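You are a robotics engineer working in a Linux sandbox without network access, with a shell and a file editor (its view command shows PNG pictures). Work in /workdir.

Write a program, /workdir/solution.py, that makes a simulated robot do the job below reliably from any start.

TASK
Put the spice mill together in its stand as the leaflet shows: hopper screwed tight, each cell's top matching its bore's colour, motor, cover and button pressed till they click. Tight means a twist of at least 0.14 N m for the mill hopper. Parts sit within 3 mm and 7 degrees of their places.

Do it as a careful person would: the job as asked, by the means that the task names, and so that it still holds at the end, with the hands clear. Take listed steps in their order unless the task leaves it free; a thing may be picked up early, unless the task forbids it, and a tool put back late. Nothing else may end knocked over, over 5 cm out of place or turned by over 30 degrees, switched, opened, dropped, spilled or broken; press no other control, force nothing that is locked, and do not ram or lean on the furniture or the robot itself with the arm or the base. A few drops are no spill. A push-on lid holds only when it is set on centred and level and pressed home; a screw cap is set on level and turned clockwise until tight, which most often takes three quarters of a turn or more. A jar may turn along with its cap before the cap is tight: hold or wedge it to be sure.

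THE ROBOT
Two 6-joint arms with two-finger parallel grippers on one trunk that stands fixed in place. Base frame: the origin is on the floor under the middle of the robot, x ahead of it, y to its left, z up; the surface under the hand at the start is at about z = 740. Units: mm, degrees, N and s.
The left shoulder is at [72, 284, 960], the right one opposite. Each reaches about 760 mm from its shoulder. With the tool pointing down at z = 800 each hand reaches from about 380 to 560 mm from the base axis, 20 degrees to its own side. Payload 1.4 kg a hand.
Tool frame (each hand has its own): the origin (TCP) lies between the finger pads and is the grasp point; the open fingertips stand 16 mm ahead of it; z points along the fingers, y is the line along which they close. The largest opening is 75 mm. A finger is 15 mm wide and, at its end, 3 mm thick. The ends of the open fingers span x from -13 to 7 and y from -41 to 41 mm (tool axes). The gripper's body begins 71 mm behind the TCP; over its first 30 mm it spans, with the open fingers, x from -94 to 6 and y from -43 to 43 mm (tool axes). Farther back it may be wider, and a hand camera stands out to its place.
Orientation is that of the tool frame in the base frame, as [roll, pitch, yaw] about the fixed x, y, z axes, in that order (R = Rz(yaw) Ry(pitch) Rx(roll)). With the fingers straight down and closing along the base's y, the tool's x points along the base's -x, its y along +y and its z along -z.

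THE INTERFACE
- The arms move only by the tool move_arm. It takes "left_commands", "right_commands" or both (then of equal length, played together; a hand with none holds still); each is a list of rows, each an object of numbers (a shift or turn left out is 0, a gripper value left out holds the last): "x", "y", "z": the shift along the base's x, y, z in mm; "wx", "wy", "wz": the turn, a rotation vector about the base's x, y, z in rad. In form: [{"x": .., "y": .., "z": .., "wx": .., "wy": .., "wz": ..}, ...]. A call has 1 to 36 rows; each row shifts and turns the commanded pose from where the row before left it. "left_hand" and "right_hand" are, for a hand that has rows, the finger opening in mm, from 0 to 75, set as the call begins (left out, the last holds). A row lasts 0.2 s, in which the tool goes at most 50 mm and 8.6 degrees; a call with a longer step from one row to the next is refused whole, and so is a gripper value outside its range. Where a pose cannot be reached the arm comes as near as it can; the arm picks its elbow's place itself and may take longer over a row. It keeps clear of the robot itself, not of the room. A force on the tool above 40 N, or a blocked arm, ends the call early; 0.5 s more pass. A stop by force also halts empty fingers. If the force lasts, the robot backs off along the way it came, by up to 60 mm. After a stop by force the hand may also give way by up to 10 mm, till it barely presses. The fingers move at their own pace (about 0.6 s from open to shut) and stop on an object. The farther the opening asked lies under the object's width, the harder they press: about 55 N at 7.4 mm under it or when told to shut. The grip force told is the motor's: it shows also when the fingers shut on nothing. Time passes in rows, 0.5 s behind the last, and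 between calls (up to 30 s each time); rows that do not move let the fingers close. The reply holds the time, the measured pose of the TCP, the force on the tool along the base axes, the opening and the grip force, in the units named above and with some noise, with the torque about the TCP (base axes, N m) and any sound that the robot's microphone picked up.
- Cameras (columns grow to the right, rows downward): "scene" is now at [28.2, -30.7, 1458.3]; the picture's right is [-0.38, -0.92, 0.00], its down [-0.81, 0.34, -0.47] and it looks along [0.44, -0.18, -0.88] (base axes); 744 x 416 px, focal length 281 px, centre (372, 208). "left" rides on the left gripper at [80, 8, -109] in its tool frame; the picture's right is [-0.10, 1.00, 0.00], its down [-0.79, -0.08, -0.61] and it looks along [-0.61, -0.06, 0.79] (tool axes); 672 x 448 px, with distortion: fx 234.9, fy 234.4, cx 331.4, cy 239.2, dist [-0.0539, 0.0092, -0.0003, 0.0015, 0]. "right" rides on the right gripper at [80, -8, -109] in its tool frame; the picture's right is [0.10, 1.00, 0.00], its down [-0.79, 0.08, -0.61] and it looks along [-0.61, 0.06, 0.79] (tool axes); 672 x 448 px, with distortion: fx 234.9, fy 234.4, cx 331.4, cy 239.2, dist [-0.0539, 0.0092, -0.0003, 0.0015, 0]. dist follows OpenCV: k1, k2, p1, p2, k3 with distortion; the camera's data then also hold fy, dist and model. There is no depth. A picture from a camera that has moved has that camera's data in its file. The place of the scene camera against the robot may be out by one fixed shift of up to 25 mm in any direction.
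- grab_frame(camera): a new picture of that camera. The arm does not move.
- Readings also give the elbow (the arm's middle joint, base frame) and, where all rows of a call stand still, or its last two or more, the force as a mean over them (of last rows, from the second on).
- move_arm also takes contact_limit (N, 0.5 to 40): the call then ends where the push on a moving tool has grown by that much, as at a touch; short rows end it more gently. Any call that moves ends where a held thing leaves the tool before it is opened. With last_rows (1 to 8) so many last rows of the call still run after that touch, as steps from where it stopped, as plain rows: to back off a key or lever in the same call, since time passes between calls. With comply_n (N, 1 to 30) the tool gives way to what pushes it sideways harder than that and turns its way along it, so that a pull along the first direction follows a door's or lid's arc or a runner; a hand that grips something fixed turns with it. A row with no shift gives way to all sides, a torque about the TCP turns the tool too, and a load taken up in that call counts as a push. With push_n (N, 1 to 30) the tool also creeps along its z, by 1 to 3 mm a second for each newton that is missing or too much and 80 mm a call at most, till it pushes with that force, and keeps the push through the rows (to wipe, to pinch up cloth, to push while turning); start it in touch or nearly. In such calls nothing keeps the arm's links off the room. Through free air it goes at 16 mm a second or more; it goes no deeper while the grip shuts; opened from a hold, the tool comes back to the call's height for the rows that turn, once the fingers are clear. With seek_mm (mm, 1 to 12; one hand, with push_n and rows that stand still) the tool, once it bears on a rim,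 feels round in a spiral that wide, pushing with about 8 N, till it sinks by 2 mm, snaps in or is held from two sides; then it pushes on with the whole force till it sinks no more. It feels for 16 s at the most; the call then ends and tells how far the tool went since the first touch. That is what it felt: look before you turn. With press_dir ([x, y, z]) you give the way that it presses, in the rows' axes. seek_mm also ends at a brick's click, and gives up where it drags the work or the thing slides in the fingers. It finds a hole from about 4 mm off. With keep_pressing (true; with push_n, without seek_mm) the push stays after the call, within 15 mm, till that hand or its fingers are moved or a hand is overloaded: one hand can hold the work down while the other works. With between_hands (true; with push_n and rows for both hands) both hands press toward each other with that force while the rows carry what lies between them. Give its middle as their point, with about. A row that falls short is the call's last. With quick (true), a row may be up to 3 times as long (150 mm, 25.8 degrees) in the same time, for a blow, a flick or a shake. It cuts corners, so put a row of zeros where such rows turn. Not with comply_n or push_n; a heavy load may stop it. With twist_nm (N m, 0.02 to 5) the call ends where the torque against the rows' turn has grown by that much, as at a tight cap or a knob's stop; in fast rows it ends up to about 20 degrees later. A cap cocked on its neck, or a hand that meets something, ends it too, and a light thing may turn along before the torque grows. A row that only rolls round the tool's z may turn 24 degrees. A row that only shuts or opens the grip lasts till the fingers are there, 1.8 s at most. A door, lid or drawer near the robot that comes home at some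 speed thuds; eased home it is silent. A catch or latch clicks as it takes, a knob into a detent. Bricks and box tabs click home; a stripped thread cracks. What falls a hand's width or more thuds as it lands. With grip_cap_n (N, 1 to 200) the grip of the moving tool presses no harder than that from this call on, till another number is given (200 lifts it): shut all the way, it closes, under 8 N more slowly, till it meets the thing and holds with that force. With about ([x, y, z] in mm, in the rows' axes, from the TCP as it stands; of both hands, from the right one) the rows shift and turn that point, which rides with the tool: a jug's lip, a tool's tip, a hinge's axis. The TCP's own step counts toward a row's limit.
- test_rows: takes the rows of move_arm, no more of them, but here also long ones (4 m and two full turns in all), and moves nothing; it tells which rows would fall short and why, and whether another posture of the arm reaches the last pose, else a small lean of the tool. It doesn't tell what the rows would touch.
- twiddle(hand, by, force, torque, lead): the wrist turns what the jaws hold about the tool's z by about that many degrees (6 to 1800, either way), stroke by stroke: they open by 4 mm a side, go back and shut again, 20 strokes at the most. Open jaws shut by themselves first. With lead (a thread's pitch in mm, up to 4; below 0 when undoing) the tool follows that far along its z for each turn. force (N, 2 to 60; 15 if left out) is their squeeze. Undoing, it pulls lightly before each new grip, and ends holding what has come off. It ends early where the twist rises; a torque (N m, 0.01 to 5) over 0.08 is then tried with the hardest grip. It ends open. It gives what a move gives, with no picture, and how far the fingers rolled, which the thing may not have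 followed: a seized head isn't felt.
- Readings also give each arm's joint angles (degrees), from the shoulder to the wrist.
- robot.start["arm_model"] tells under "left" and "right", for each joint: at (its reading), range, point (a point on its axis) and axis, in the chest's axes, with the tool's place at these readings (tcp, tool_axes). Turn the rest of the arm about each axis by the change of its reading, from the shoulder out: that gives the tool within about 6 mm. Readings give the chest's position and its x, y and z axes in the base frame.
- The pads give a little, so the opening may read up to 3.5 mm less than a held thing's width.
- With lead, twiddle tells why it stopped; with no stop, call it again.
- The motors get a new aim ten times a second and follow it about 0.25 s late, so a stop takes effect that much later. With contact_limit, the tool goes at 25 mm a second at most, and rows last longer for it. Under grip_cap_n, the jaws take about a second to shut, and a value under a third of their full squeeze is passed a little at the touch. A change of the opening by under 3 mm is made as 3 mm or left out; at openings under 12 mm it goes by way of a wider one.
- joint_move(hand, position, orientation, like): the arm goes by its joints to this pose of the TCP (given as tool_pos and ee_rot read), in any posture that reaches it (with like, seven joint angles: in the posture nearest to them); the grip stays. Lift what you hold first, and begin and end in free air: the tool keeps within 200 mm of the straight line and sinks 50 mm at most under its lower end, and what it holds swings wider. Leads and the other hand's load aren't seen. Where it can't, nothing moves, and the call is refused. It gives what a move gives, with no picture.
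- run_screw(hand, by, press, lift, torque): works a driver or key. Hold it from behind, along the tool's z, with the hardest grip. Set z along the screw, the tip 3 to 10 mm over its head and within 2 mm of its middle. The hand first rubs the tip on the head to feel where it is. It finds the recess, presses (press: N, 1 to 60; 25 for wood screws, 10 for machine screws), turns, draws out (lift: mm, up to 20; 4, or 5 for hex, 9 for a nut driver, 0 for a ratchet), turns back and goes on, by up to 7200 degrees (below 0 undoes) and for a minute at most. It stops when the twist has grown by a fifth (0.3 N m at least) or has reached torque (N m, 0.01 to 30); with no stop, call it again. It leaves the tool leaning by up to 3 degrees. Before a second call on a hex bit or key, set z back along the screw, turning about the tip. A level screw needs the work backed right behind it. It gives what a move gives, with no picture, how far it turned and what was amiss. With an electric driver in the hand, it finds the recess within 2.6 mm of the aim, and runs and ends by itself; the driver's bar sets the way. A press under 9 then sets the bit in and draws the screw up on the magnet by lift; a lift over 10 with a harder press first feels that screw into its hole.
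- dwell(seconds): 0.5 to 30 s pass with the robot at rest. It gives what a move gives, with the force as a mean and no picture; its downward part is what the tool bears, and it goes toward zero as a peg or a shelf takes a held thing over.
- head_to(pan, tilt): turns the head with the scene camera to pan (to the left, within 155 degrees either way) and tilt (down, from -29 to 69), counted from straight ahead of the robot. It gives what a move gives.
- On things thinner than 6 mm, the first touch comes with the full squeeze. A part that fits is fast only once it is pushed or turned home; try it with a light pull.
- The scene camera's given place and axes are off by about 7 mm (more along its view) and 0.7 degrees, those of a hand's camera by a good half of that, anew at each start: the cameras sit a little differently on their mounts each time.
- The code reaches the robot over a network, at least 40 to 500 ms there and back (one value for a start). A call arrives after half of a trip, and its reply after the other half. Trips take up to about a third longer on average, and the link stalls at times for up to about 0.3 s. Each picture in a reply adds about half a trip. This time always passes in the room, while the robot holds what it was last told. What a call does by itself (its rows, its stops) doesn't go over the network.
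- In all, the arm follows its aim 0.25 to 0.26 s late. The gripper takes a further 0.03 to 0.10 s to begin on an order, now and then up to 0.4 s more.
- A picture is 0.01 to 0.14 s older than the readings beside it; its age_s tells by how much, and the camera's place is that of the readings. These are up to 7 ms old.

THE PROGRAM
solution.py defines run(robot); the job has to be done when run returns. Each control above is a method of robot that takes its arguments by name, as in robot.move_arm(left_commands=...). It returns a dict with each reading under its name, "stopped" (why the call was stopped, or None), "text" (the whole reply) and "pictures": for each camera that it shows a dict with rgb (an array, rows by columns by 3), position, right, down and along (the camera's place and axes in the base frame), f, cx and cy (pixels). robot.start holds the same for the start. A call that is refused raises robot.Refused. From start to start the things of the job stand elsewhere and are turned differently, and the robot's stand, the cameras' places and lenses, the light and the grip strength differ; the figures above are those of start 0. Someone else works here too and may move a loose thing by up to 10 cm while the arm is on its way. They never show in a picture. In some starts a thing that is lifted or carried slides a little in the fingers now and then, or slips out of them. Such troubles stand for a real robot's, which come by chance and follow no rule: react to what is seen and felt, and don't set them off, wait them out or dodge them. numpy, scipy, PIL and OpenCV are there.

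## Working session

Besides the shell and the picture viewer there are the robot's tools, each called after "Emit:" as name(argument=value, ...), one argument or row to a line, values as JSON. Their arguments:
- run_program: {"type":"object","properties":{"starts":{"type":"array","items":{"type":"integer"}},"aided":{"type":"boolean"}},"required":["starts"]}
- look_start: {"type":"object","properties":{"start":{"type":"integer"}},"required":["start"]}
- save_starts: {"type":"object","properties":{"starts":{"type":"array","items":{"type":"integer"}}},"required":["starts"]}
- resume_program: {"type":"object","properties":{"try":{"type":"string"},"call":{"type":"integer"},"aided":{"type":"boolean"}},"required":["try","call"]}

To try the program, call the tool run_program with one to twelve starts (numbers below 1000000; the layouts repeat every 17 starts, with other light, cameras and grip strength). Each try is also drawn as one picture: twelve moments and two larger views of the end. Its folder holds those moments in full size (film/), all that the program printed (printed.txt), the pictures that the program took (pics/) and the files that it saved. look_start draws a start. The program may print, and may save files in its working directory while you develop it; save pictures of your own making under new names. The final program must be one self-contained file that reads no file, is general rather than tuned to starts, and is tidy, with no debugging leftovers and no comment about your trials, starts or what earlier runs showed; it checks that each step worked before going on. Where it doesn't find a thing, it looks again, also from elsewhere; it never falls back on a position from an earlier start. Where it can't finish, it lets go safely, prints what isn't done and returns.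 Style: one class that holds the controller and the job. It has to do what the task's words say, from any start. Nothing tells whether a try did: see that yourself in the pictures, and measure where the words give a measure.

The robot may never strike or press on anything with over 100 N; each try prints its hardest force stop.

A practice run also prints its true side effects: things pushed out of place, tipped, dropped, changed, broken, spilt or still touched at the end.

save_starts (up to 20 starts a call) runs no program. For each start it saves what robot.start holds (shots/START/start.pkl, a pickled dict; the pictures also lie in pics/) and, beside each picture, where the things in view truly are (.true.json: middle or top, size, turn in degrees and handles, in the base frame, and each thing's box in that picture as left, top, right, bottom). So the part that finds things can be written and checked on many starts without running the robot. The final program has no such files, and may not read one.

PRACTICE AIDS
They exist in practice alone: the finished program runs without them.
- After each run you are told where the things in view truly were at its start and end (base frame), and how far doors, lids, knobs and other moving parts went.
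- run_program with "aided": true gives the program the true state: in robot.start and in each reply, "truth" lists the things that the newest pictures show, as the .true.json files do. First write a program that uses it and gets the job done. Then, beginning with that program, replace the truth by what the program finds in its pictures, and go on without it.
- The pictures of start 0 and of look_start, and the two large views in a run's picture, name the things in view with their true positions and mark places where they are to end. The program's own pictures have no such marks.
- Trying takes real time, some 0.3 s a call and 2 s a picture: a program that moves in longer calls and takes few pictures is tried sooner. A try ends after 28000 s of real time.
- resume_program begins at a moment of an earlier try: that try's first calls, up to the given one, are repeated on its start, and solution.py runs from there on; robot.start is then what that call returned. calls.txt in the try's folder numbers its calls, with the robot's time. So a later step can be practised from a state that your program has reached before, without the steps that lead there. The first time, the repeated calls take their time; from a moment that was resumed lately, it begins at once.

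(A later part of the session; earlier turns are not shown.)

```bash
cd /workdir && cat src/c_find.py src/d_plan.py devjob.py
```

```text
# ---------------------------------------------------------------- finding things anywhere on the table

TONES = np.array([[0.17, 0.17, 0.17], [-1.75, 3.5, -1.75], [0.75, 0, -0.75]], np.float32)  # light, green, warm
LIKENESS = {"motor": 0.7, "stand": 0.55, "button": 0.77, "cell": 0.6, "cone": 0.55, "foot": 0.77, "hopper": 0.58,
            "cover": 0.58}                      # the least that counts as found
TILE = 150
GRID = np.stack(np.mgrid[100:860:10, -850:660:10, TABLE:TABLE + 400:10], -1)
REST = 8                                        # height of a cell's underside on its wooden rest


def tones(rgb):
    return np.log(np.asarray(rgb, np.float32) + 15) @ TONES.T


def tamed(difference):
    """A difference of tones as its direction and its size, neither of which grows past a bound."""
    size = (difference ** 2).sum(-1, keepdims=True)
    return np.dstack([difference / np.sqrt(size + 0.25), 1.3 * size / (size + 0.06)]).astype(np.float32)


def contrast(view):
    """How each pixel differs in tone from the bare table around it, and which pixels show bare table."""
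    tone = tones(view.sharp)
    bare = (tone[..., 1] > 0.4) & (view.blind == 0)
    usual = np.median(tone[bare], 0) if bare.any() else tones(COLOURS["table"])
    possible = (abs(tone - usual) < [0.5, 0.28, 0.25]).all(2) & (view.blind == 0)
    table, allowed = usual, np.array([0.35, 0.2, 0.15])
    for _ in range(3):
        weight = ndimage.binary_opening((abs(tone - table) < allowed).all(2) & possible, iterations=3)
        weight = weight.astype(np.float32)[..., None]
        blurred = cv2.GaussianBlur(np.dstack([tone * weight, weight]), (0, 0), 12)
        table, allowed = (blurred[..., :3] + 1e-4 * usual) / (blurred[..., 3:] + 1e-4), np.array([0.15, 0.16, 0.12])
    return tamed((tone - table) * (view.blind == 0)[..., None]), (abs(tone - table) < allowed).all(2) & possible


def attitudes(part, upset=False):
    """The ways a part may rest at the table's origin: as it is laid out, or also knocked over."""
    standing = [shift(z=TABLE) @ turn(z=yaw) for yaw in range(0, 180, 20 if part == "motor" else 180)]
    lying = [shift(z=TABLE + RADIUS[part]) @ turn(z=yaw) @ turn(y=90) @ shift(z=-HEIGHT[part] / 2)
             for yaw in range(0, 360, 15)]
    inverted = [shift(z=TABLE + HEIGHT[part]) @ turn(x=180)]
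    if part == "cell":
        return [shift(z=REST) @ pose for pose in lying] + (standing + lying + inverted) * upset
    if upset:
        return standing + lying + inverted
    return lying if part == "cover" else standing


def on_rest(name, pose):
    return kind(name) == "cell" and abs(pose[2, 2]) < 0.7 and 4 < middle(name, pose)[2] - TABLE - RADIUS["cell"] < 25


def render(view, bodies, margin):
    """The top left pixel of a patch round bodies, and the material seen at each half pixel of it."""
    corners = project(view, np.vstack([apply(pose, rims(name)) for name, pose in bodies]))
    low, high = np.floor(corners.min(0)) - margin, np.ceil(corners.max(0)) + margin
    pixels = np.stack(np.meshgrid(*(np.arange(a - 0.25, b + 0.5, 0.5) for a, b in zip(low, high))), -1)
    return low.astype(int), cast(bodies, view.eye, rays_through(view, pixels))[1].reshape(pixels.shape[:2])


def similarity(window, pattern, mask):
    """How alike a masked pattern and each place of a window are, in structure and in mean tone (1 at best)."""
    area, mean = mask.sum(), np.average(pattern.reshape(-1, 4), 0, mask.ravel())
    pattern = (pattern - mean) * mask[..., None]
    means = np.dstack([cv2.matchTemplate(layer, mask, cv2.TM_CCORR) for layer in cv2.split(window)]) / area
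    variance = cv2.matchTemplate((window ** 2).sum(2), mask, cv2.TM_CCORR) / area - (means ** 2).sum(2)
    common = cv2.matchTemplate(window, pattern, cv2.TM_CCORR) / area
    return 2 * common / (variance + (pattern ** 2).sum() / area + 2 * ((means - mean) ** 2).sum(2) + 1e-4)


def likeness(view, difference, bodies, reach):
    """How well bodies, shifted level by up to about reach, explain the tones: (0 to 1, shift) for the best few."""
    (name, pose), anchor = bodies[0], middle(*bodies[0])
    pixel = project(view, anchor)
    span = int(abs(project(view, anchor + reach * np.eye(3)[:2]) - pixel).sum(0).max()) + 1
    corner, material = render(view, bodies, 4)
    colours, border, bonus = PALETTE[material].astype(np.float32), 7, 0
    if on_rest(name, pose):
        colours[material == 0], border, bonus = COLOURS["wood"], 5, 0.2
    pattern = tamed(tones(cv2.GaussianBlur(colours, (0, 0), 1.6)[::2, ::2]) - tones(COLOURS["table"]))
    mask = ndimage.binary_dilation(material > 0, iterations=border)[::2, ::2].astype(np.float32)
    left, top = corner - span
    window = cv2.warpAffine(difference, np.float32([[1, 0, -left], [0, 1, -top]]), np.add(mask.shape[::-1], 2 * span))
    score = similarity(window, pattern, mask)
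    peaks = np.argwhere((score == cv2.dilate(score, np.ones((5, 5)))) & (score > 0.3))
    if not len(peaks):
        return []
    rays = rays_through(view, pixel + peaks[:, ::-1] - span)
    shifts = view.eye + rays * (anchor[2] - view.eye[2]) / rays[:, 2:] - anchor
    return sorted(zip(score[tuple(peaks.T)] + bonus, shifts), key=lambda peak: -peak[0])[:5]


def search(view, difference, group, poses):
    """Where on the table a group of parts seems to be, in one of the given poses: (likeness, pose), best first."""
    name = group[0][0]

    def near(pose, reach):
        bodies = [(part, pose @ place) for part, place in group]
        return [(score, frame(way) @ pose) for score, way in likeness(view, difference, bodies, reach)]

    def distinct(hits, count):
        best = []
        for score, pose in sorted(hits, key=lambda hit: -hit[0]):
            if len(best) < count and all(norm(middle(name, pose) - middle(name, other)) > 22 for _, other in best):
                best.append((score, pose))
        return best

    hits, best = [], []
    for spot in np.mgrid[240:700:TILE, -650:450:TILE, TABLE:TABLE + 1].reshape(3, -1).T:
        sight = spot - view.eye
        if 150 < norm(sight) < -3 * sight[2] and angle(sight, view.pose[:3, 2]) < 55:
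            hits += [hit for pose in shift(*spot[:2]) @ np.array(poses) for hit in near(pose, TILE / 2)]
    for _, rough in distinct(hits, 10):
        best += [hit for pose in shift(*middle(name, rough)[:2]) @ np.array(poses) for hit in near(pose, 8)]
    return distinct(best, 10)


def silhouette(view, name, pose, margin):
    """The pixels that a part covers, with a margin."""
    mask = np.zeros(view.blind.shape, np.uint8)
    hull = cv2.convexHull(np.rint(project(view, apply(pose, rims(name)))).astype(np.int32))
    cv2.fillConvexPoly(mask, hull, 1)
    return cv2.polylines(mask, [hull], True, 1, 2 * margin) > 0


def chart(view, difference, free):
    """From the pixels that show free table: the distance to foreign things in GRID, and the room on the table."""
    wood = tamed(tones([[COLOURS["wood"]]]) - tones(COLOURS["table"]))
    flat = ndimage.binary_dilation(ndimage.binary_opening(norm(difference - wood, axis=2) < 0.3), iterations=5)
    taken = ndimage.binary_closing(ndimage.binary_opening(~free), iterations=2, border_value=1)
    at = indices(view, project(view, GRID))
    ground = ndimage.binary_opening(~taken[at][..., 0], iterations=3)
    table = np.zeros(ground.shape, np.uint8)
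    cv2.fillConvexPoly(table, cv2.convexHull(np.argwhere(ground)[:, ::-1].astype(np.int32)), 1)
    standing = (taken & ~flat)[at] & ndimage.binary_erosion(table, iterations=2, border_value=0)[..., None]
    solid = np.logical_and.accumulate(standing & (GRID[..., 2] < TABLE + 200), 2)
    solid[-1] = True
    return ndimage.distance_transform_edt(~solid, 10) - 5, ndimage.distance_transform_edt(~taken[at][..., 0], 10) - 5


def halved(view):
    """A view at half its resolution."""
    small = {key: cv2.resize(getattr(view, key), None, fx=0.5, fy=0.5, interpolation=cv2.INTER_AREA)
             for key in ("rgb", "sharp", "blind")}
    small.update(focal=view.focal / 2, centre=view.centre / 2 - 0.25, size=view.size // 2)
    return SimpleNamespace(**{**vars(view), **small})


# ---------------------------------------------------------------- bulk and grasps

GRIPPER = np.array(
    [[x, y, -85, 21] for x in (-78, -44, -10) for y in (-28, 0, 28)]
    + [[-44, 0, z, 38] for z in (-120, -150)] + [[10, 0, -115, 15], [45, 0, -115, 15], [84, 0, -115, 21]], float)
BULK = {**HEIGHT, "cover": 74}                  # heights to keep clear of
ANCHOR = np.array([0.0, 0, 8])                  # the point between the pads that is put on a part's axis
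WALL = 37                                       # radius of the middle of the stand's wall
GRIP_HEIGHT = {"stand": 18, "foot": 29, "cone": 51, "hopper": 23, "motor": 38, "cell": 43, "cover": 48, "button": 0}
WIDTH = {"stand": 22, "foot": 51, "cone": 12, "hopper": 50, "motor": 44.4, "cell": 14, "cover": 51, "button": 24}
OPENING = {"stand": 38, "foot": 75, "cone": 40, "hopper": 75, "motor": 72, "cell": 30, "cover": 75, "button": 50}


def lying(pose):
    return abs(pose[2, 2]) < 0.7


def lower_end(name, pose):
    return apply(pose, [0, 0, HEIGHT[kind(name)] * (pose[2, 2] < 0)])


def hand_balls(gap, load=None):
    """Balls (x, y, z, radius) in the tool frame that cover the hand and its load, a (name, pose) pair."""
    balls = [GRIPPER]
    for side in (-1, 1):
        back, heel, tip, edge, waist, knuckle, root, far = finger(gap, side)
        for ends in ((heel, back), (tip, edge), (edge, waist), (waist, knuckle), (back, far),
                     (heel + [0, 3 * side, 0], (root + far) / 2)):
            balls.append(np.c_[np.linspace(*ends, 5), np.zeros(5)])
    if load:
        balls.append(np.pad(apply(load[1], rims(load[0])), ((0, 0), (0, 1))))
    return np.vstack(balls)


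def arm_balls(hand, joints, carried):
    """Centres and radii of balls that cover an arm and the balls it carries, for a stack of joint angles."""
    frames = chain(hand, joints)
    spots = frames[:, :, :3, 3]
    links = np.stack([spots[:, index] + share * (spots[:, index + 1] - spots[:, index])
                      for index, shares in ((1, (0.5, 0.75)), (2, (0, 0.25, 0.5, 0.75)), (3, (0,)), (4, (0, 1)))
                      for share in shares], 1)
    return (np.concatenate([links, apply(frames[:, -1], carried[:, :3])], 1),
            np.r_[np.full(links.shape[1], 50), carried[:, 3]])


def distance_to(name, pose, points):
    """Signed distance of points from the cylinder round a part."""
    local = apply(inv(pose), points)
    out = np.hypot(local[..., 0], local[..., 1]) - RADIUS[kind(name)]
    over = np.maximum(-local[..., 2], local[..., 2] - BULK[kind(name)])
    return np.hypot(np.maximum(out, 0), np.maximum(over, 0)) + np.minimum(np.maximum(out, over), 0)


def backed(tool, distance):
    """The tool drawn back and up from a grasp, within the plane of its pads."""
    across, along = tool[..., :3, 1], tool[..., :3, 2]
    result = np.array(tool)
    result[..., :3, 3] += distance * unit(unit(UP - across * across[..., 2:]) - along)
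    return result


def grasp(name, pose, height, yaw, pitch, lean=0, side=0):
    """The tool pose that holds a part at a height on its axis, raised till the tips clear what it rests on."""
    part = kind(name)
    floor = TABLE + (12 if part == "stand" else REST + 1 if on_rest(name, pose) else 1)
    plane = frame(apply(pose, [0, 0, height])) @ turn(z=yaw) @ shift(y=side) @ turn(x=lean)
    tool = plane @ turn(y=180 - pitch) @ frame(-ANCHOR)
    tips = apply(tool, np.vstack([finger(OPENING[part], way)[:4] for way in (-1, 1)]))
    return frame(plane[:3, 2] * max(floor - tips[:, 2].min(), 0) / plane[2, 2]) @ tool


def grip_height(name, end_up):
    """Where on its axis a part is held, if its top (end_up 1) or its bottom (-1) is to point up."""
    return GRIP_HEIGHT[kind(name)] if end_up > 0 else HEIGHT[kind(name)] - GRIP_HEIGHT[kind(name)]


def grasps(name, pose, end_up):
    """Tool poses that would hold a part where it rests, and what speaks against each."""
    part, yaw, height = kind(name), heading(pose[:3, 2]), grip_height(name, end_up)
    if on_rest(name, pose):
        ways = [(HEIGHT[part] / 2, yaw + flip, pitch, 0, 0) for flip in (0, 180) for pitch in (0, 10, 20, 30)]
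    elif lying(pose):
        ways = [(height, yaw + flip, pitch, lean, 0) for flip in (0, 180) for pitch in range(-30, 51, 10)
                for lean in (range(-32, 33, 8) if RADIUS[part] > 20 else (0,))]
    else:
        height = max(height, HEIGHT[part] - height) if pose[2, 2] * end_up < 0 and part == "cell" else height
        ways = [(height, yaw, pitch, 0, side) for yaw in range(0, 360, 10)
                for pitch in (0, 10, 20, 30, 38, 45, 50, 55, 60)
                for side in ((-WALL, WALL) if part == "stand" else (0,))]
    return (np.array([grasp(name, pose, *way) for way in ways]),
            np.array([(pitch / 40) ** 2 + (lean / 20) ** 2 for _, _, pitch, lean, _ in ways]))


def squeezed(name, place):
    """A part's pose in the tool frame once the pads have centred it."""
    if kind(name) == "stand":
        return place
    centre, axis = middle(name, place), place[:3, 2]
    return moved(place, np.r_[0, -centre[1], 0, swing(axis, unit(axis * [1, 0, 1]))], centre)

import pickle, json, traceback, time
np.set_printoptions(precision=1,suppress=True,linewidth=200)
NAMES={'mill stand':'stand','mill foot':'foot','grinding cone':'cone','mill hopper':'hopper','motor unit':'motor','battery cell':'cell','mill cover':'cover','mill button':'button'}
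RESUME=None; UNTIL=None
LOG=open('log.txt','w')
_print=print
def log(*a): _print(*a,file=LOG,flush=True)
def print(*a): log('PRINT',*a)
class Spy:
    def __init__(s,r): s.r=r; s.start=r.start; s.Refused=r.Refused; s.n=0; s.truth=r.start.get('truth'); s.pic=None; s.k=0
    def __getattr__(s,name):
        def f(**k):
            o=getattr(s.r,name)(**k); s.n+=1
            if name=='grab_frame':
                s.truth=o.get('truth'); s.pic=o['pictures'][k['camera']]; log(f'#{s.n} grab',k['camera'],'pic',s.k); s.k+=1
                return o
            hs=[h for h in HANDS if h+'_commands' in k or k.get('hand')==h]
            extra=[l.replace('the force on the tool changed by as much as was asked','CONTACT').split(';')[0] for l in o['text'].split('\n') if not l.startswith(('left','right','time_s','chest','head pan','stops so far'))]
            log(f'#{s.n} t{o["time_s"]:.0f}',name if name!='move_arm' else '',' '.join(f"{a.replace('_commands','')}={len(b) if a.endswith('commands') else b}" for a,b in k.items()),
                *[f"{o[h+'_tool_pos']} {o[h+'_ee_rot']} F{o.get(h+'_mean force',o[h+'_ft_force'])} T{o[h+'_torque']} g{o[h+'_finger_gap']}/{o[h+'_grip_force']}".replace(', ',' ') for h in hs],*extra)
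            return o
        return f
_fit=fit; FITS=[]
def fit(view,group,guess,spread,others=(),*a,**k):
    r=_fit(view,group,guess,spread,others,*a,**k); FITS.append(dict(cam=view.pose,group=group,guess=guess,spread=spread,others=list(others),pose=r[0],match=r[1],left=r[2]))
    if CUR: CUR['fits'].append(FITS[-1])
    return r
CUR={}; ALL=[]
class Dev(MillJob):
    def true(s,name,pose):
        T=[t for t in s.robot.truth or [] if NAMES.get(t['name'])==kind(name)]
        return min(T,key=lambda t:norm(middle(name,pose)-t['centre'])) if T else None
    def tr(s,name,pose):
        t=s.true(name,pose); return f"truth {np.array(t['centre'])} t{t['tilt']} y{t['yaw']} est-truth {middle(name,pose)-t['centre']}" if t else ''
    def flush(s):
        if CUR: pickle.dump(CUR,open('p%03d.pkl'%CUR['k'],'wb')); CUR.clear()
    def view(s,hand):
        s.flush(); v=super().view(hand); pic=dict(s.robot.pic); pic['rgb']=cv2.imencode('.png',pic['rgb'])[1] if KEEP else None
        CUR.update(k=s.robot.k-1,pic=pic,pose=v.pose,blind=np.packbits(v.blind),truth=s.robot.truth,things=dict(s.things),load=dict(s.load),mount=s.mount[hand],hand=hand,gap=s.gap(hand),fits=[],step=s.step)
        return v
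    def locate(s,hand,view,names):
        old=middle(names[0],s.things[names[0]]); m=super().locate(hand,view,names); p=s.things[names[0]]
        log('   locate',hand,names,'m %.2f'%m,'moved',middle(names[0],p)-old,'axis',np.degrees(p[:3,2]),s.tr(names[0],p),'err',offset(s.read(hand),s.actual(hand))); return m
    def check_load(s,hand,view):
        old=s.load[hand][1]; m=super().check_load(hand,view); n,pl=s.load[hand]; p=s.held(hand); c=shift(z=HEIGHT[kind(n)]/2)
        log('   load',n,'m %.2f (%.2f %.2f)'%(m,FITS[-2]['match'],FITS[-1]['match']),'change',offset(old@c,pl@c),'axis',np.degrees(p[:3,2]),s.tr(n,p)); return m
    def compare(s,hand,watcher,*a):
        n=s.load[hand][0]; old=s.held(hand); k=len(FITS); r=super().compare(hand,watcher,*a); p=s.held(hand); b=BENEATH[kind(n)][0]
        d=lower_end(n,p)-lower_end(n,s.seat(n,MOUTH[kind(n)])); t1,t2=s.true(n,p),s.true(b,s.things[b])
        e=(middle(n,p)-middle(b,s.things[b]))-(np.array(t1['centre'])-t2['centre']) if t1 and t2 else ''
        log('   COMPARE',n,'miss',d,'tilt',swing(s.seat(n,0)[:3,2],p[:3,2]),'load change',lower_end(n,p)-lower_end(n,old),'m',np.array([f['match']*100 for f in FITS[k:]]).astype(int),'relerr',e,'true tilt',t1 and t1['tilt']); return r
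    def sink(s,hand,depth,*a):
        g=super().sink(hand,depth,*a); log('   SINK needed %.1f gone %.1f'%(depth,g)); return g
    def standing_out(s,hand,name,*a):
        r=super().standing_out(hand,name,*a); log('   PROUD',name,r and round(r,1),'m %.2f'%FITS[-1]['match'],'tilt %.1f'%angle(FITS[-1]['pose'][:3,2],FITS[-1]['guess'][:3,2]),s.tr(name,s.things[name])); return r
    def detect(s,view,D,names,*a):
        t=time.time(); r=super().detect(view,D,names,*a); log('   DETECT %.0fs'%(time.time()-t),'hand' if view.lens.any() else 'scene','lost',list(s.lost),'; '.join(f"{n} {middle(n,s.things[n])[:2].round()} {s.tr(n,s.things[n]).split('est-truth')[-1]}" for n in names if n in s.things)) if names else 0; return r
    def survey(s,w):
        super().survey(w); pickle.dump((s.robot.pic,s.robot.truth,s.scene_shift,dict(s.things),s.space.astype(np.float16),s.room),open('scene%03d.pkl'%(s.robot.k-1),'wb'))
    def plan(s,name,*a,**k):
        t=time.time(); r=super().plan(name,*a,**k); log('   plan',name,r[0],'pitch %.0f'%np.degrees(np.arctan2(-r[1][2,0],-r[1][2,2])),'yaw %.0f'%heading(-r[1][:3,0]),'%.1fs'%(time.time()-t)); return r
    def do(s,name):
        s.step=name; s.flush(); tag=f'{name}_{s.robot.n}'
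        pickle.dump({k:v for k,v in s.__dict__.items() if k not in ('robot','do')}|dict(n=s.robot.n),open(f'state_{tag}.pkl','wb')); log('STEP',tag,'real %.0f cpu %.0f'%(time.time()-T0,time.process_time()))
        if name==UNTIL: raise SystemExit
        try: return super().do(name)
        except RuntimeError: log('   AT',' < '.join(f.name for f in traceback.extract_tb(__import__('sys').exc_info()[2])[:1:-1])); raise
KEEP=True; T0=time.time()
def run(robot):
    global STEPS
    if RESUME:
        s=Dev.__new__(Dev); s.__dict__.update(pickle.load(open('/workdir/runs/'+RESUME,'rb'))); s.robot=Spy(robot); s.robot.n=s.n; s.state=robot.start; k=STEPS.index(s.step); done=STEPS[:k]; do=s.do
        s.do=lambda n: None if n in done else do(n)
    else: s=Dev(Spy(robot))
    try: s.run()
    except SystemExit: pass
    except Exception: log(traceback.format_exc()); _print(traceback.format_exc()[-300:])
    s.flush(); log('END real %.0f cpu %.0f'%(time.time()-T0,time.process_time())); _print('built',len(s.built))
```

```bash
cd /workdir && sed -n 1,430p src/e_job.py
```

```text
# ---------------------------------------------------------------- the job

STEPS = ("stand", "foot", "cone", "hopper", "motor", "cell0", "cell1", "cell2", "cell3", "cover", "button")
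# Heights of a part's lower end over the table: where it ends, where it is let go, and where it enters.
SEAT = {"stand": 0, "foot": 8, "cone": 20, "hopper": 44, "motor": 77, "cell": 105, "cover": 88, "button": 162}
LET_GO = {**SEAT, "hopper": 49, "motor": 78, "cell": 125, "cover": 89}
MOUTH = {"foot": 22, "cone": 52, "hopper": 52, "motor": 85, "cell": 135, "cover": 135, "button": 170}
PLAY = {"foot": 1.3, "cone": 1.3, "hopper": 0.9, "motor": 1.0, "cell": 0.7, "cover": 0.9, "button": 0.8}
BENEATH = {"foot": ["stand"], "cone": ["foot", "stand"], "hopper": ["foot", "cone", "stand"],
           "motor": ["hopper", "foot", "cone", "stand"], "cell": ["motor"], "cover": ["motor"], "button": ["cover"]}
CLICKS = ("motor", "cover", "button")
TIGHT = 0.22                                    # N m, with a margin over the twist that is asked
MATCH = 0.35                                    # the least share of a part's edges that has to be seen
DETOUR = 8                                      # the cost of setting a part aside and taking it anew

OTHER = {"left": "right", "right": "left"}
PARK = {hand: MIRROR[hand] @ pointing((130, -540, 1020), -75) @ MIRROR[hand] for hand in HANDS}
STILL = {"x": 0.0}
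DRIFT = np.diag([0] * 6 + [1.5, 1.5, 1.5, 0.3, 0.3, 0.3]) ** 2     # change of an arm's error over 100 mm
# How unsure the pose of a part is, in shift and turn.
SEEN = np.array([3, 3, 0.5, 0.3, 0.3, 3])
SURVEYED = np.array([10, 10, 0.5, 0.3, 0.3, 10])
ASKEW = np.array([6, 6, 8, 10, 10, 5])


def end_up(name):
    """Whether a part ends with its top up (1) or down (-1)."""
    return -1 if name in ("cell2", "cell3") else 1


def bearing(hand, point):
    return heading(point - apply(MIRROR[hand], SHOULDER))


class MillJob:
    """Builds the mill. A step that goes wrong raises RuntimeError and is tried again from what is then seen."""

    def __init__(self, robot):
        self.robot, self.state = robot, robot.start
        self.random = np.random.default_rng(0)
        self.error = {hand: np.zeros(12) for hand in HANDS}
        self.doubt = {hand: np.diag([0.5, 0.8, 0.8, 2, 1.3, 2, 4, 4, 5, 0.5, 0.5, 0.5]) ** 2 for hand in HANDS}
        self.last_look = {hand: self.read(hand) for hand in HANDS}
        self.load = dict.fromkeys(HANDS)
        self.told, self.mount = {}, {}
        for hand in HANDS:
            picture = robot.start["pictures"][hand]
            self.told[hand] = inv(self.read(hand)) @ camera_pose(picture)
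            self.mount[hand] = calibrate(make_view(picture, self.told[hand]), self.gap(hand))[0]
        self.things, self.unsure, self.built, self.clicked = {}, {}, [], False
        self.lost, self.refuted = dict.fromkeys(STEPS), []
        self.scene_shift, self.sightings, self.fixes, self.scene = np.zeros(3), {}, [], None
        self.space, self.room = GRID[..., 2] - TABLE - 140, None

    # ------------------------------------------------------------ readings

    def listen(self, reply):
        self.clicked |= "snap" in (reply.get("heard") or "")
        return reply

    def picture(self, camera):
        return self.listen(self.robot.grab_frame(camera=camera))["pictures"][camera]

    def read(self, hand):
        return euler(self.state[hand + "_tool_pos"], self.state[hand + "_ee_rot"])

    def gap(self, hand):
        return self.state[hand + "_finger_gap"]

    def actual(self, hand, reading=None):
        """Where the tool truly is at a reading, as far as the pictures have told."""
        reading = self.read(hand) if reading is None else reading
        return moved(reading, error_map(hand, reading) @ self.error[hand])

    def reading(self, hand, tool):
        """What the arm has to read for the tool to be truly at a pose."""
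        rough = moved(tool, -error_map(hand, tool) @ self.error[hand])
        return moved(tool, -error_map(hand, rough) @ self.error[hand])

    def held(self, hand):
        return self.actual(hand) @ self.load[hand][1]

    # ------------------------------------------------------------ moving

    def play(self, hand, readings, rest=0, **options):
        """Lead the arm through these readings; tells why it was stopped, if it was."""
        steps = [offset(one, other) for one, other in zip([self.read(hand), *readings], readings)]
        rows = [dict(zip(("x", "y", "z", "wx", "wy", "wz"), np.r_[step[:3], np.radians(step[3:])].tolist()))
                for step in steps] + [STILL] * rest
        for first in range(0, len(rows), 36):
            self.state = self.listen(self.robot.move_arm(**{hand + "_commands": rows[first:first + 36]}, **options))
            stopped = self.state["stopped"]
            if self.load[hand]:
                name = self.load[hand][0]
                if "left the tool" in (stopped or "") or self.gap(hand) < WIDTH[kind(name)] - 4.5:
                    self.lost[name], self.load[hand] = middle(name, self.held(hand)), None
                    raise RuntimeError(f"the {kind(name)} slipped out of the fingers")
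            if stopped:
                return stopped
        return None

    def straight(self, hand, start, goal, pace):
        """Readings on the straight way between two, pace mm apart at most."""
        step = offset(start, goal)
        bend = abs(joints_for(hand, goal) - joints_for(hand, start)).max()
        count = int(max(norm(step[:3]) / pace, norm(step[3:]) / 5, bend / 4)) + 1
        return [moved(start, step * share / count) for share in range(1, count + 1)]

    def line(self, hand, *tools, pace=15.0, rest=0, **options):
        """Move the tool straight to one pose after another."""
        corners = [self.read(hand)] + [self.reading(hand, tool) for tool in tools]
        readings = [pose for ends in zip(corners, corners[1:]) for pose in self.straight(hand, *ends, pace)]
        return self.play(hand, readings, rest, **options)

    def settle(self, hand, tool, within):
        """Repeat a small move till the tool has come to rest right over a pose."""
        for _ in range(5):
            if norm(offset(self.actual(hand), tool)[:2]) > within:
                self.line(hand, tool)

    def grip(self, hand, opening):
        self.play(hand, [], 1, **{hand + "_hand": float(opening)})

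    def lower(self, hand, depth, force=4.0):
        """Go straight down till a touch, by depth at most; tells how far the tool went."""
        start = self.read(hand)
        self.play(hand, self.straight(hand, start, shift(z=-depth) @ start, 1.5), 1, contact_limit=force)
        return start[2, 3] - self.read(hand)[2, 3]

    def clearance(self, hand, joints, carried, skip=()):
        """The least distance of an arm and the balls it carries from everything else, for a stack of joints."""
        centres, radii = arm_balls(hand, joints, carried)
        foreign = ndimage.map_coordinates(self.space, np.moveaxis(centres - GRID[0, 0, 0], -1, 0) / 10, order=1,
                                          mode="nearest")
        plate = np.maximum(centres[..., 2] - 900, centres[..., 0] - 140)
        room = np.minimum(centres[..., 2] - TABLE + 2, np.minimum(foreign, plate))
        for name, pose in self.things.items():
            if name not in skip:
                room = np.minimum(room, distance_to(name, pose, centres))
        other = OTHER[hand]
        spots, sizes = arm_balls(other, joints_for(other, self.actual(other))[None],
                                 hand_balls(self.gap(other), self.load[other]))
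        box = centres.min((0, 1)) - 150, centres.max((0, 1)) + 150
        for spot, size in zip(spots[0], sizes):
            if (box[0] < spot).all() and (spot < box[1]).all():
                room = np.minimum(room, norm(centres - spot, axis=-1) - size - 10)
        return (room - radii).min(1)

    def travel(self, hand, tool, rest=0, **options):
        """Take the arm through free air to a pose."""
        ends = joints_for(hand, np.array([self.actual(hand), tool]))
        carried = hand_balls(self.gap(hand), self.load[hand])
        tight = self.clearance(hand, ends, carried) - 2
        if tight[1] < -2:
            raise RuntimeError(f"no room for the {hand} arm")

        def fill(corners, degrees):
            return np.vstack([np.linspace(one, other, int(abs(other - one).max() / degrees) + 2)[1:]
                              for one, other in zip(corners, corners[1:])])

        def margin(corners):
            path = fill(corners, 2.5)
            away = abs(path[:, None] - ends).max(2)
            return (self.clearance(hand, path, carried) - np.minimum((tight + 0.7 * away).min(1), 30)).min()

        routes = [ends]
        for _ in range(400):
            shares = np.sort(self.random.uniform(-0.1, 1.1, self.random.integers(1, 3)))[:, None]
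            raised = self.random.normal([0, -1, 0.4, 0.3, 0, 0], [0.4, 0.6, 0.8, 0.8, 0.5, 0.5], (len(shares), 6))
            via = ends[0] + shares * (ends[1] - ends[0]) + raised * self.random.uniform(5, 40)
            routes.append([ends[0], *np.clip(via, LOWEST + 15, HIGHEST - 15), ends[1]])
        routes.sort(key=lambda corners: norm(np.diff(corners, axis=0), axis=1).sum())
        route = next((corners for corners in routes if margin(corners) >= 0), None)
        if route is None:
            raise RuntimeError(f"no free way for the {hand} arm")
        path = fill(route, 0.5)
        poses, readings, last = self.reading(hand, tool_at(hand, path)), [self.read(hand)], ends[0]
        for joints, pose in zip(path[:-1], poses):
            step = offset(readings[-1], pose)
            if norm(step[:3]) > 32 or norm(step[3:]) > 6.5 or abs(joints - last).max() > 5.5:
                readings.append(pose)
                last = joints
        if self.play(hand, readings[1:] + [poses[-1]], rest, **options):
            raise RuntimeError(f"the {hand} arm was stopped on its way")

    def park(self, hand):
        if norm(self.read(hand)[:3, 3] - PARK[hand][:3, 3]) > 50:
            self.travel(hand, PARK[hand], **({} if self.load[hand] else {hand + "_hand": 75.0}))

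    # ------------------------------------------------------------ looking over the table

    def with_part(self, name):
        """A part and all that stands on it."""
        return self.built if name in self.built else [name]

    def group(self, name):
        return [(kind(other), inv(self.things[name]) @ self.things[other] if other != name else np.eye(4))
                for other in self.with_part(name)]

    def put(self, name, pose, doubt):
        """Note where a part, with all that stands on it, has been found."""
        for other, (_, place) in zip(self.with_part(name), self.group(name)):
            self.things[other], self.unsure[other] = pose @ place, doubt
        self.lost.pop(name, None)
        self.sightings.pop(name, None)

    def lose(self, name):
        """Note that a part is not where it was thought to be."""
        self.lost[name] = middle(name, self.things[name])
        self.sightings.pop(name, None)
        if name not in self.built:
            del self.things[name]

    def cover(self, view, name, margin):
        """The pixels of a part and of all that stands on it."""
        return np.any([silhouette(view, other, self.things[other], margin) for other in self.with_part(name)], 0)

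    def candidates(self, view, difference, name):
        """Poses in which a view may show a part, with their merits."""
        part, group = kind(name), self.group(name)
        if name not in self.lost:
            pose = self.things[name]
            return [(score, frame(way) @ pose) for score, way in likeness(view, difference, [(part, pose)], 12)]
        last = self.lost[name]
        poses = attitudes("motor" if len(group) > 4 else part, last is not None and part != "stand")
        hits = []
        for score, pose in search(view, difference, group, poses):
            centre = middle(part, pose)
            score -= 0.15 * sum(what == part and norm(centre - where) < 25 for what, where in self.refuted)
            hits.append((score - (0 if last is None else max(norm((centre - last)[:2]) - 120, 0) / 3000), pose))
        return hits

    def detect(self, view, difference, names):
        """Search a view for parts, the likeliest first; those found are wiped from the difference."""
        hits, known = [], {}
        for name in names:
            key = kind(name) if name in self.lost else name, name in self.lost and self.lost[name] is None
            known[key] = known[key] if key in known else self.candidates(view, difference, name)
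            hits += [(score, name, pose) for score, pose in known[key] if score > LIKENESS[kind(name)]]
        missing, claimed = list(names), np.zeros(view.blind.shape, bool)
        for _, name, pose in sorted(hits, key=lambda hit: -hit[0]):
            mask = silhouette(view, name, pose, 1)
            if name in missing and mask.any() and claimed[mask].mean() < 0.35:
                missing.remove(name)
                self.put(name, pose, SURVEYED)
                claimed |= self.cover(view, name, 1)
                if not view.lens.any():
                    self.sightings[name] = view.eye - self.scene_shift, unit(middle(name, pose) - view.eye)
        difference[claimed] = 0
        for name in missing:
            if name not in self.lost:
                self.lose(name)

    def survey(self, wanted):
        """With the arms out of the way, find the parts on the table and chart what else stands there."""
        for hand in HANDS:
            self.park(hand)
        picture = self.picture("scene")
        view = make_view(picture, frame(self.scene_shift) @ camera_pose(picture))
        difference, bare = contrast(view)
        self.scene = picture, difference.copy(), bare
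        if self.built and "stand" not in self.lost:
            difference[self.cover(view, "stand", 1)] = 0
        self.detect(view, difference, [name for name, pose in self.things.items()
                                       if name not in self.built and middle(name, pose)[2] < TABLE + 42])
        self.detect(view, difference, [name for name, last in self.lost.items() if last is None or name == wanted])
        self.redraw()

    def redraw(self):
        """Chart all that the last survey showed and that is no part of the mill."""
        picture, difference, free = self.scene
        view = make_view(picture, frame(self.scene_shift) @ camera_pose(picture))
        for name in self.things:
            if name not in self.lost:
                free |= silhouette(view, name, self.things[name], 3)
        self.space, self.room = chart(view, difference, free)

    def correct_scene(self, name):
        """Use a part that a hand has just measured to learn where the scene camera truly is."""
        eye, ray = self.sightings.pop(name)
        self.fixes.append((np.eye(3) - np.outer(ray, ray), middle(name, self.things[name]) - eye))
        for _ in range(3):
            weights = [1 / (1 + (norm(across @ (way - self.scene_shift)) / 12) ** 2) for across, way in self.fixes]
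            self.scene_shift = np.linalg.solve(
                0.01 * np.eye(3) + sum(weight * across for weight, (across, _) in zip(weights, self.fixes)),
                sum(weight * across @ way for weight, (across, way) in zip(weights, self.fixes)))
        for other, (eye, ray) in self.sightings.items():
            start, centre = eye + self.scene_shift, middle(other, self.things[other])
            way = start + ray * (centre[2] - start[2]) / ray[2] - centre
            for member in self.with_part(other):
                self.things[member] = frame(way) @ self.things[member]
        self.redraw()

    def find(self, name):
        """Look for a part that is not where it was: from the head, then with the hands from several places."""
        self.survey(name)
        last = self.lost.get(name)
        stations = [(hand, MIRROR[hand] @ shift(*SHOULDER[:2]) @ turn(z=yaw) @ pointing((340, 0, 990), 0, 5)
                     @ MIRROR[hand]) for yaw in (25, 55, -10, -40) for hand in HANDS]
        if last is not None:
            stations.sort(key=lambda station: norm(apply(station[1], [-100, 0, 240]) - last))
        for hand, tool in stations:
            if name not in self.lost:
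                return
            self.park(OTHER[hand])
            self.travel(hand, tool, 4)
            view = self.view(hand)
            small = halved(view)
            difference = contrast(small)[0]
            for other, pose in self.things.items():
                if other not in self.lost and sees(small, middle(other, pose)):
                    difference[silhouette(small, other, pose, 1)] = 0
            self.detect(small, difference, [name])
            if name not in self.lost and self.locate(hand, view, self.with_part(name)) < MATCH + 0.1:
                self.lose(name)
                self.lost[name] = last
            self.redraw()
        if name in self.lost:
            self.lost[name] = np.array([450.0, 0, TABLE]) if last is None else last
            raise RuntimeError(f"the {kind(name)} is nowhere to be seen")

    # ------------------------------------------------------------ measuring with a hand's camera

    def view(self, hand):
        picture = self.picture(hand)
        reading = camera_pose(picture) @ inv(self.told[hand])
        gone = offset(self.last_look[hand], reading)
        self.doubt[hand] = self.doubt[hand] + DRIFT * min(0.15 + norm(gone[:3]) / 100 + norm(gone[3:]) / 30, 2)
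        self.last_look[hand] = reading
        view = make_view(picture, self.actual(hand, reading) @ self.mount[hand])
        for which, tool, margin in ((hand, self.actual(hand, reading), 2), (OTHER[hand], self.actual(OTHER[hand]), 5)):
            for corners in (finger(self.gap(which), -1), finger(self.gap(which), 1), PALM):
                if which == hand or sees(view, apply(tool, corners)).any():
                    hide(view, apply(tool, corners), margin)
        return view

    def bodies(self, but=()):
        """All parts that could hide something in a view."""
        poses = {**self.things, **{load[0]: self.held(hand) for hand, load in self.load.items() if load}}
        return [(kind(name), pose) for name, pose in poses.items() if name not in but]

    def locate(self, hand, view, names):
        """Find parts that stand together; corrects both their place and the arm's error. Gives the match."""
        guess = self.things[names[0]]
        group = [(kind(name), inv(guess) @ self.things[name]) for name in names]
        pivot = np.mean([middle(name, self.things[name]) for name in names], 0)
        lever = np.eye(6)
        lever[:3, 3:] = np.radians(np.cross(pivot - self.last_look[hand][:3, 3], np.eye(3)))
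        effect = -lever @ error_map(hand, self.last_look[hand])
        spread = effect @ self.doubt[hand] @ effect.T + np.diag(self.unsure[names[0]]) ** 2
        guesses = [guess]
        if self.unsure[names[0]][5] > 5 and lying(guess):
            guesses.append(moved(guess, np.array([0.0, 0, 0, 0, 0, 180]), pivot))
        fits = [(*fit(view, group, start, spread, self.bodies(names)), start) for start in guesses]
        pose, match, left, start = max(fits, key=lambda result: result[1])
        if match < MATCH:
            return match
        local = frame(apply(inv(start), pivot))
        gain = self.doubt[hand] @ effect.T @ inv(spread)
        self.error[hand] = self.error[hand] + gain @ offset(start @ local, pose @ local)
        self.doubt[hand] = self.doubt[hand] - gain @ (spread - left) @ gain.T
        camera = self.actual(hand, self.last_look[hand]) @ self.mount[hand]
        change = camera @ inv(view.pose) @ pose @ inv(guess)
        together = self.with_part(names[0])
        for name in together:
            self.things[name] = change @ self.things[name]
            self.unsure[name] = SEEN if norm(pivot - view.eye) < 300 else SURVEYED
        view.pose, view.eye = camera, camera[:3, 3]
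        if together[0] in self.sightings:
            self.correct_scene(together[0])
        return match

    def expect(self, hand, view, names):
        """Locate parts, and count them as lost if they are not about where they were."""
        if self.locate(hand, view, names) >= MATCH:
            return
        if self.unsure[names[0]][0] < SURVEYED[0]:
            self.unsure[names[0]] = SURVEYED
            if self.locate(hand, view, names) >= MATCH:
                return
        self.refute(self.with_part(names[0])[0], "is not where it was")

    def refute(self, name, reason):
        """Give up what was believed about a part's place."""
        self.refuted.append((kind(name), middle(name, self.things[name])))
        self.lose(name)
        raise RuntimeError(f"the {kind(name)} {reason}")

    def check_load(self, hand, view):
        """Measure how the held part sits in the fingers."""
        name, place = self.load[hand]
        tool = view.pose @ inv(self.mount[hand])
        axes = np.kron(np.eye(2), tool[:3, :3])
        fits = [fit(view, [(kind(name), np.eye(4))], tool @ place, axes @ np.diag(doubt) ** 2 @ axes.T,
                    self.bodies([name])) for doubt in ([1.5, 0.7, 1.5, 0.5, 0.5, 0.5], [5, 0.7, 5, 1, 5, 1])]
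        pose, match, _ = fits[int(fits[1][1] > fits[0][1] + 0.1)]
        if match >= MATCH:
            self.load[hand] = name, inv(tool) @ pose
        return match

    def compare(self, hand, eyes):
        """Measure the held part against its seat with the cameras of these hands, the holding one last."""
        name = self.load[hand][0]
        beneath = BENEATH[kind(name)]
        before = self.things[beneath[0]]
        guess, weights, sums = self.held(hand), np.zeros((6, 6)), np.zeros(6)
        for eye in eyes:
            view = self.view(eye)
            if eye == hand:
                self.expect(hand, view, beneath)
            elif self.locate(eye, view, beneath) < MATCH:
                continue
            change = self.things[beneath[0]] @ inv(before)
            start = self.held(hand) if eye == hand else change @ guess
            spread = np.diag([2, 2, 2, 1, 1, 1] if eye == hand else [3, 3, 3, 2, 2, 2]) ** 2.0
            pose, match, _ = fit(view, [(kind(name), np.eye(4))], start, spread, self.bodies([name]))
            if match >= MATCH:
                pose, ray = inv(change) @ pose, unit(lower_end(name, pose) - view.eye)
                weight = np.diag([1, 1, 1, 0.05, 0.05, 0.05]) + np.kron(np.diag([-0.99, 1]), np.outer(ray, ray))
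                weights += weight
                sums += weight @ np.r_[lower_end(name, pose) - lower_end(name, guess), swing(guess[:3, 2], pose[:3, 2])]
        step = np.linalg.solve(weights + np.diag([0.01] * 3 + [0.2] * 3), sums)
        pose = self.things[beneath[0]] @ inv(before) @ moved(guess, step, lower_end(name, guess))
        self.load[hand] = name, inv(self.actual(hand)) @ pose

    # ------------------------------------------------------------ choosing poses

    def seat(self, name, height):
```

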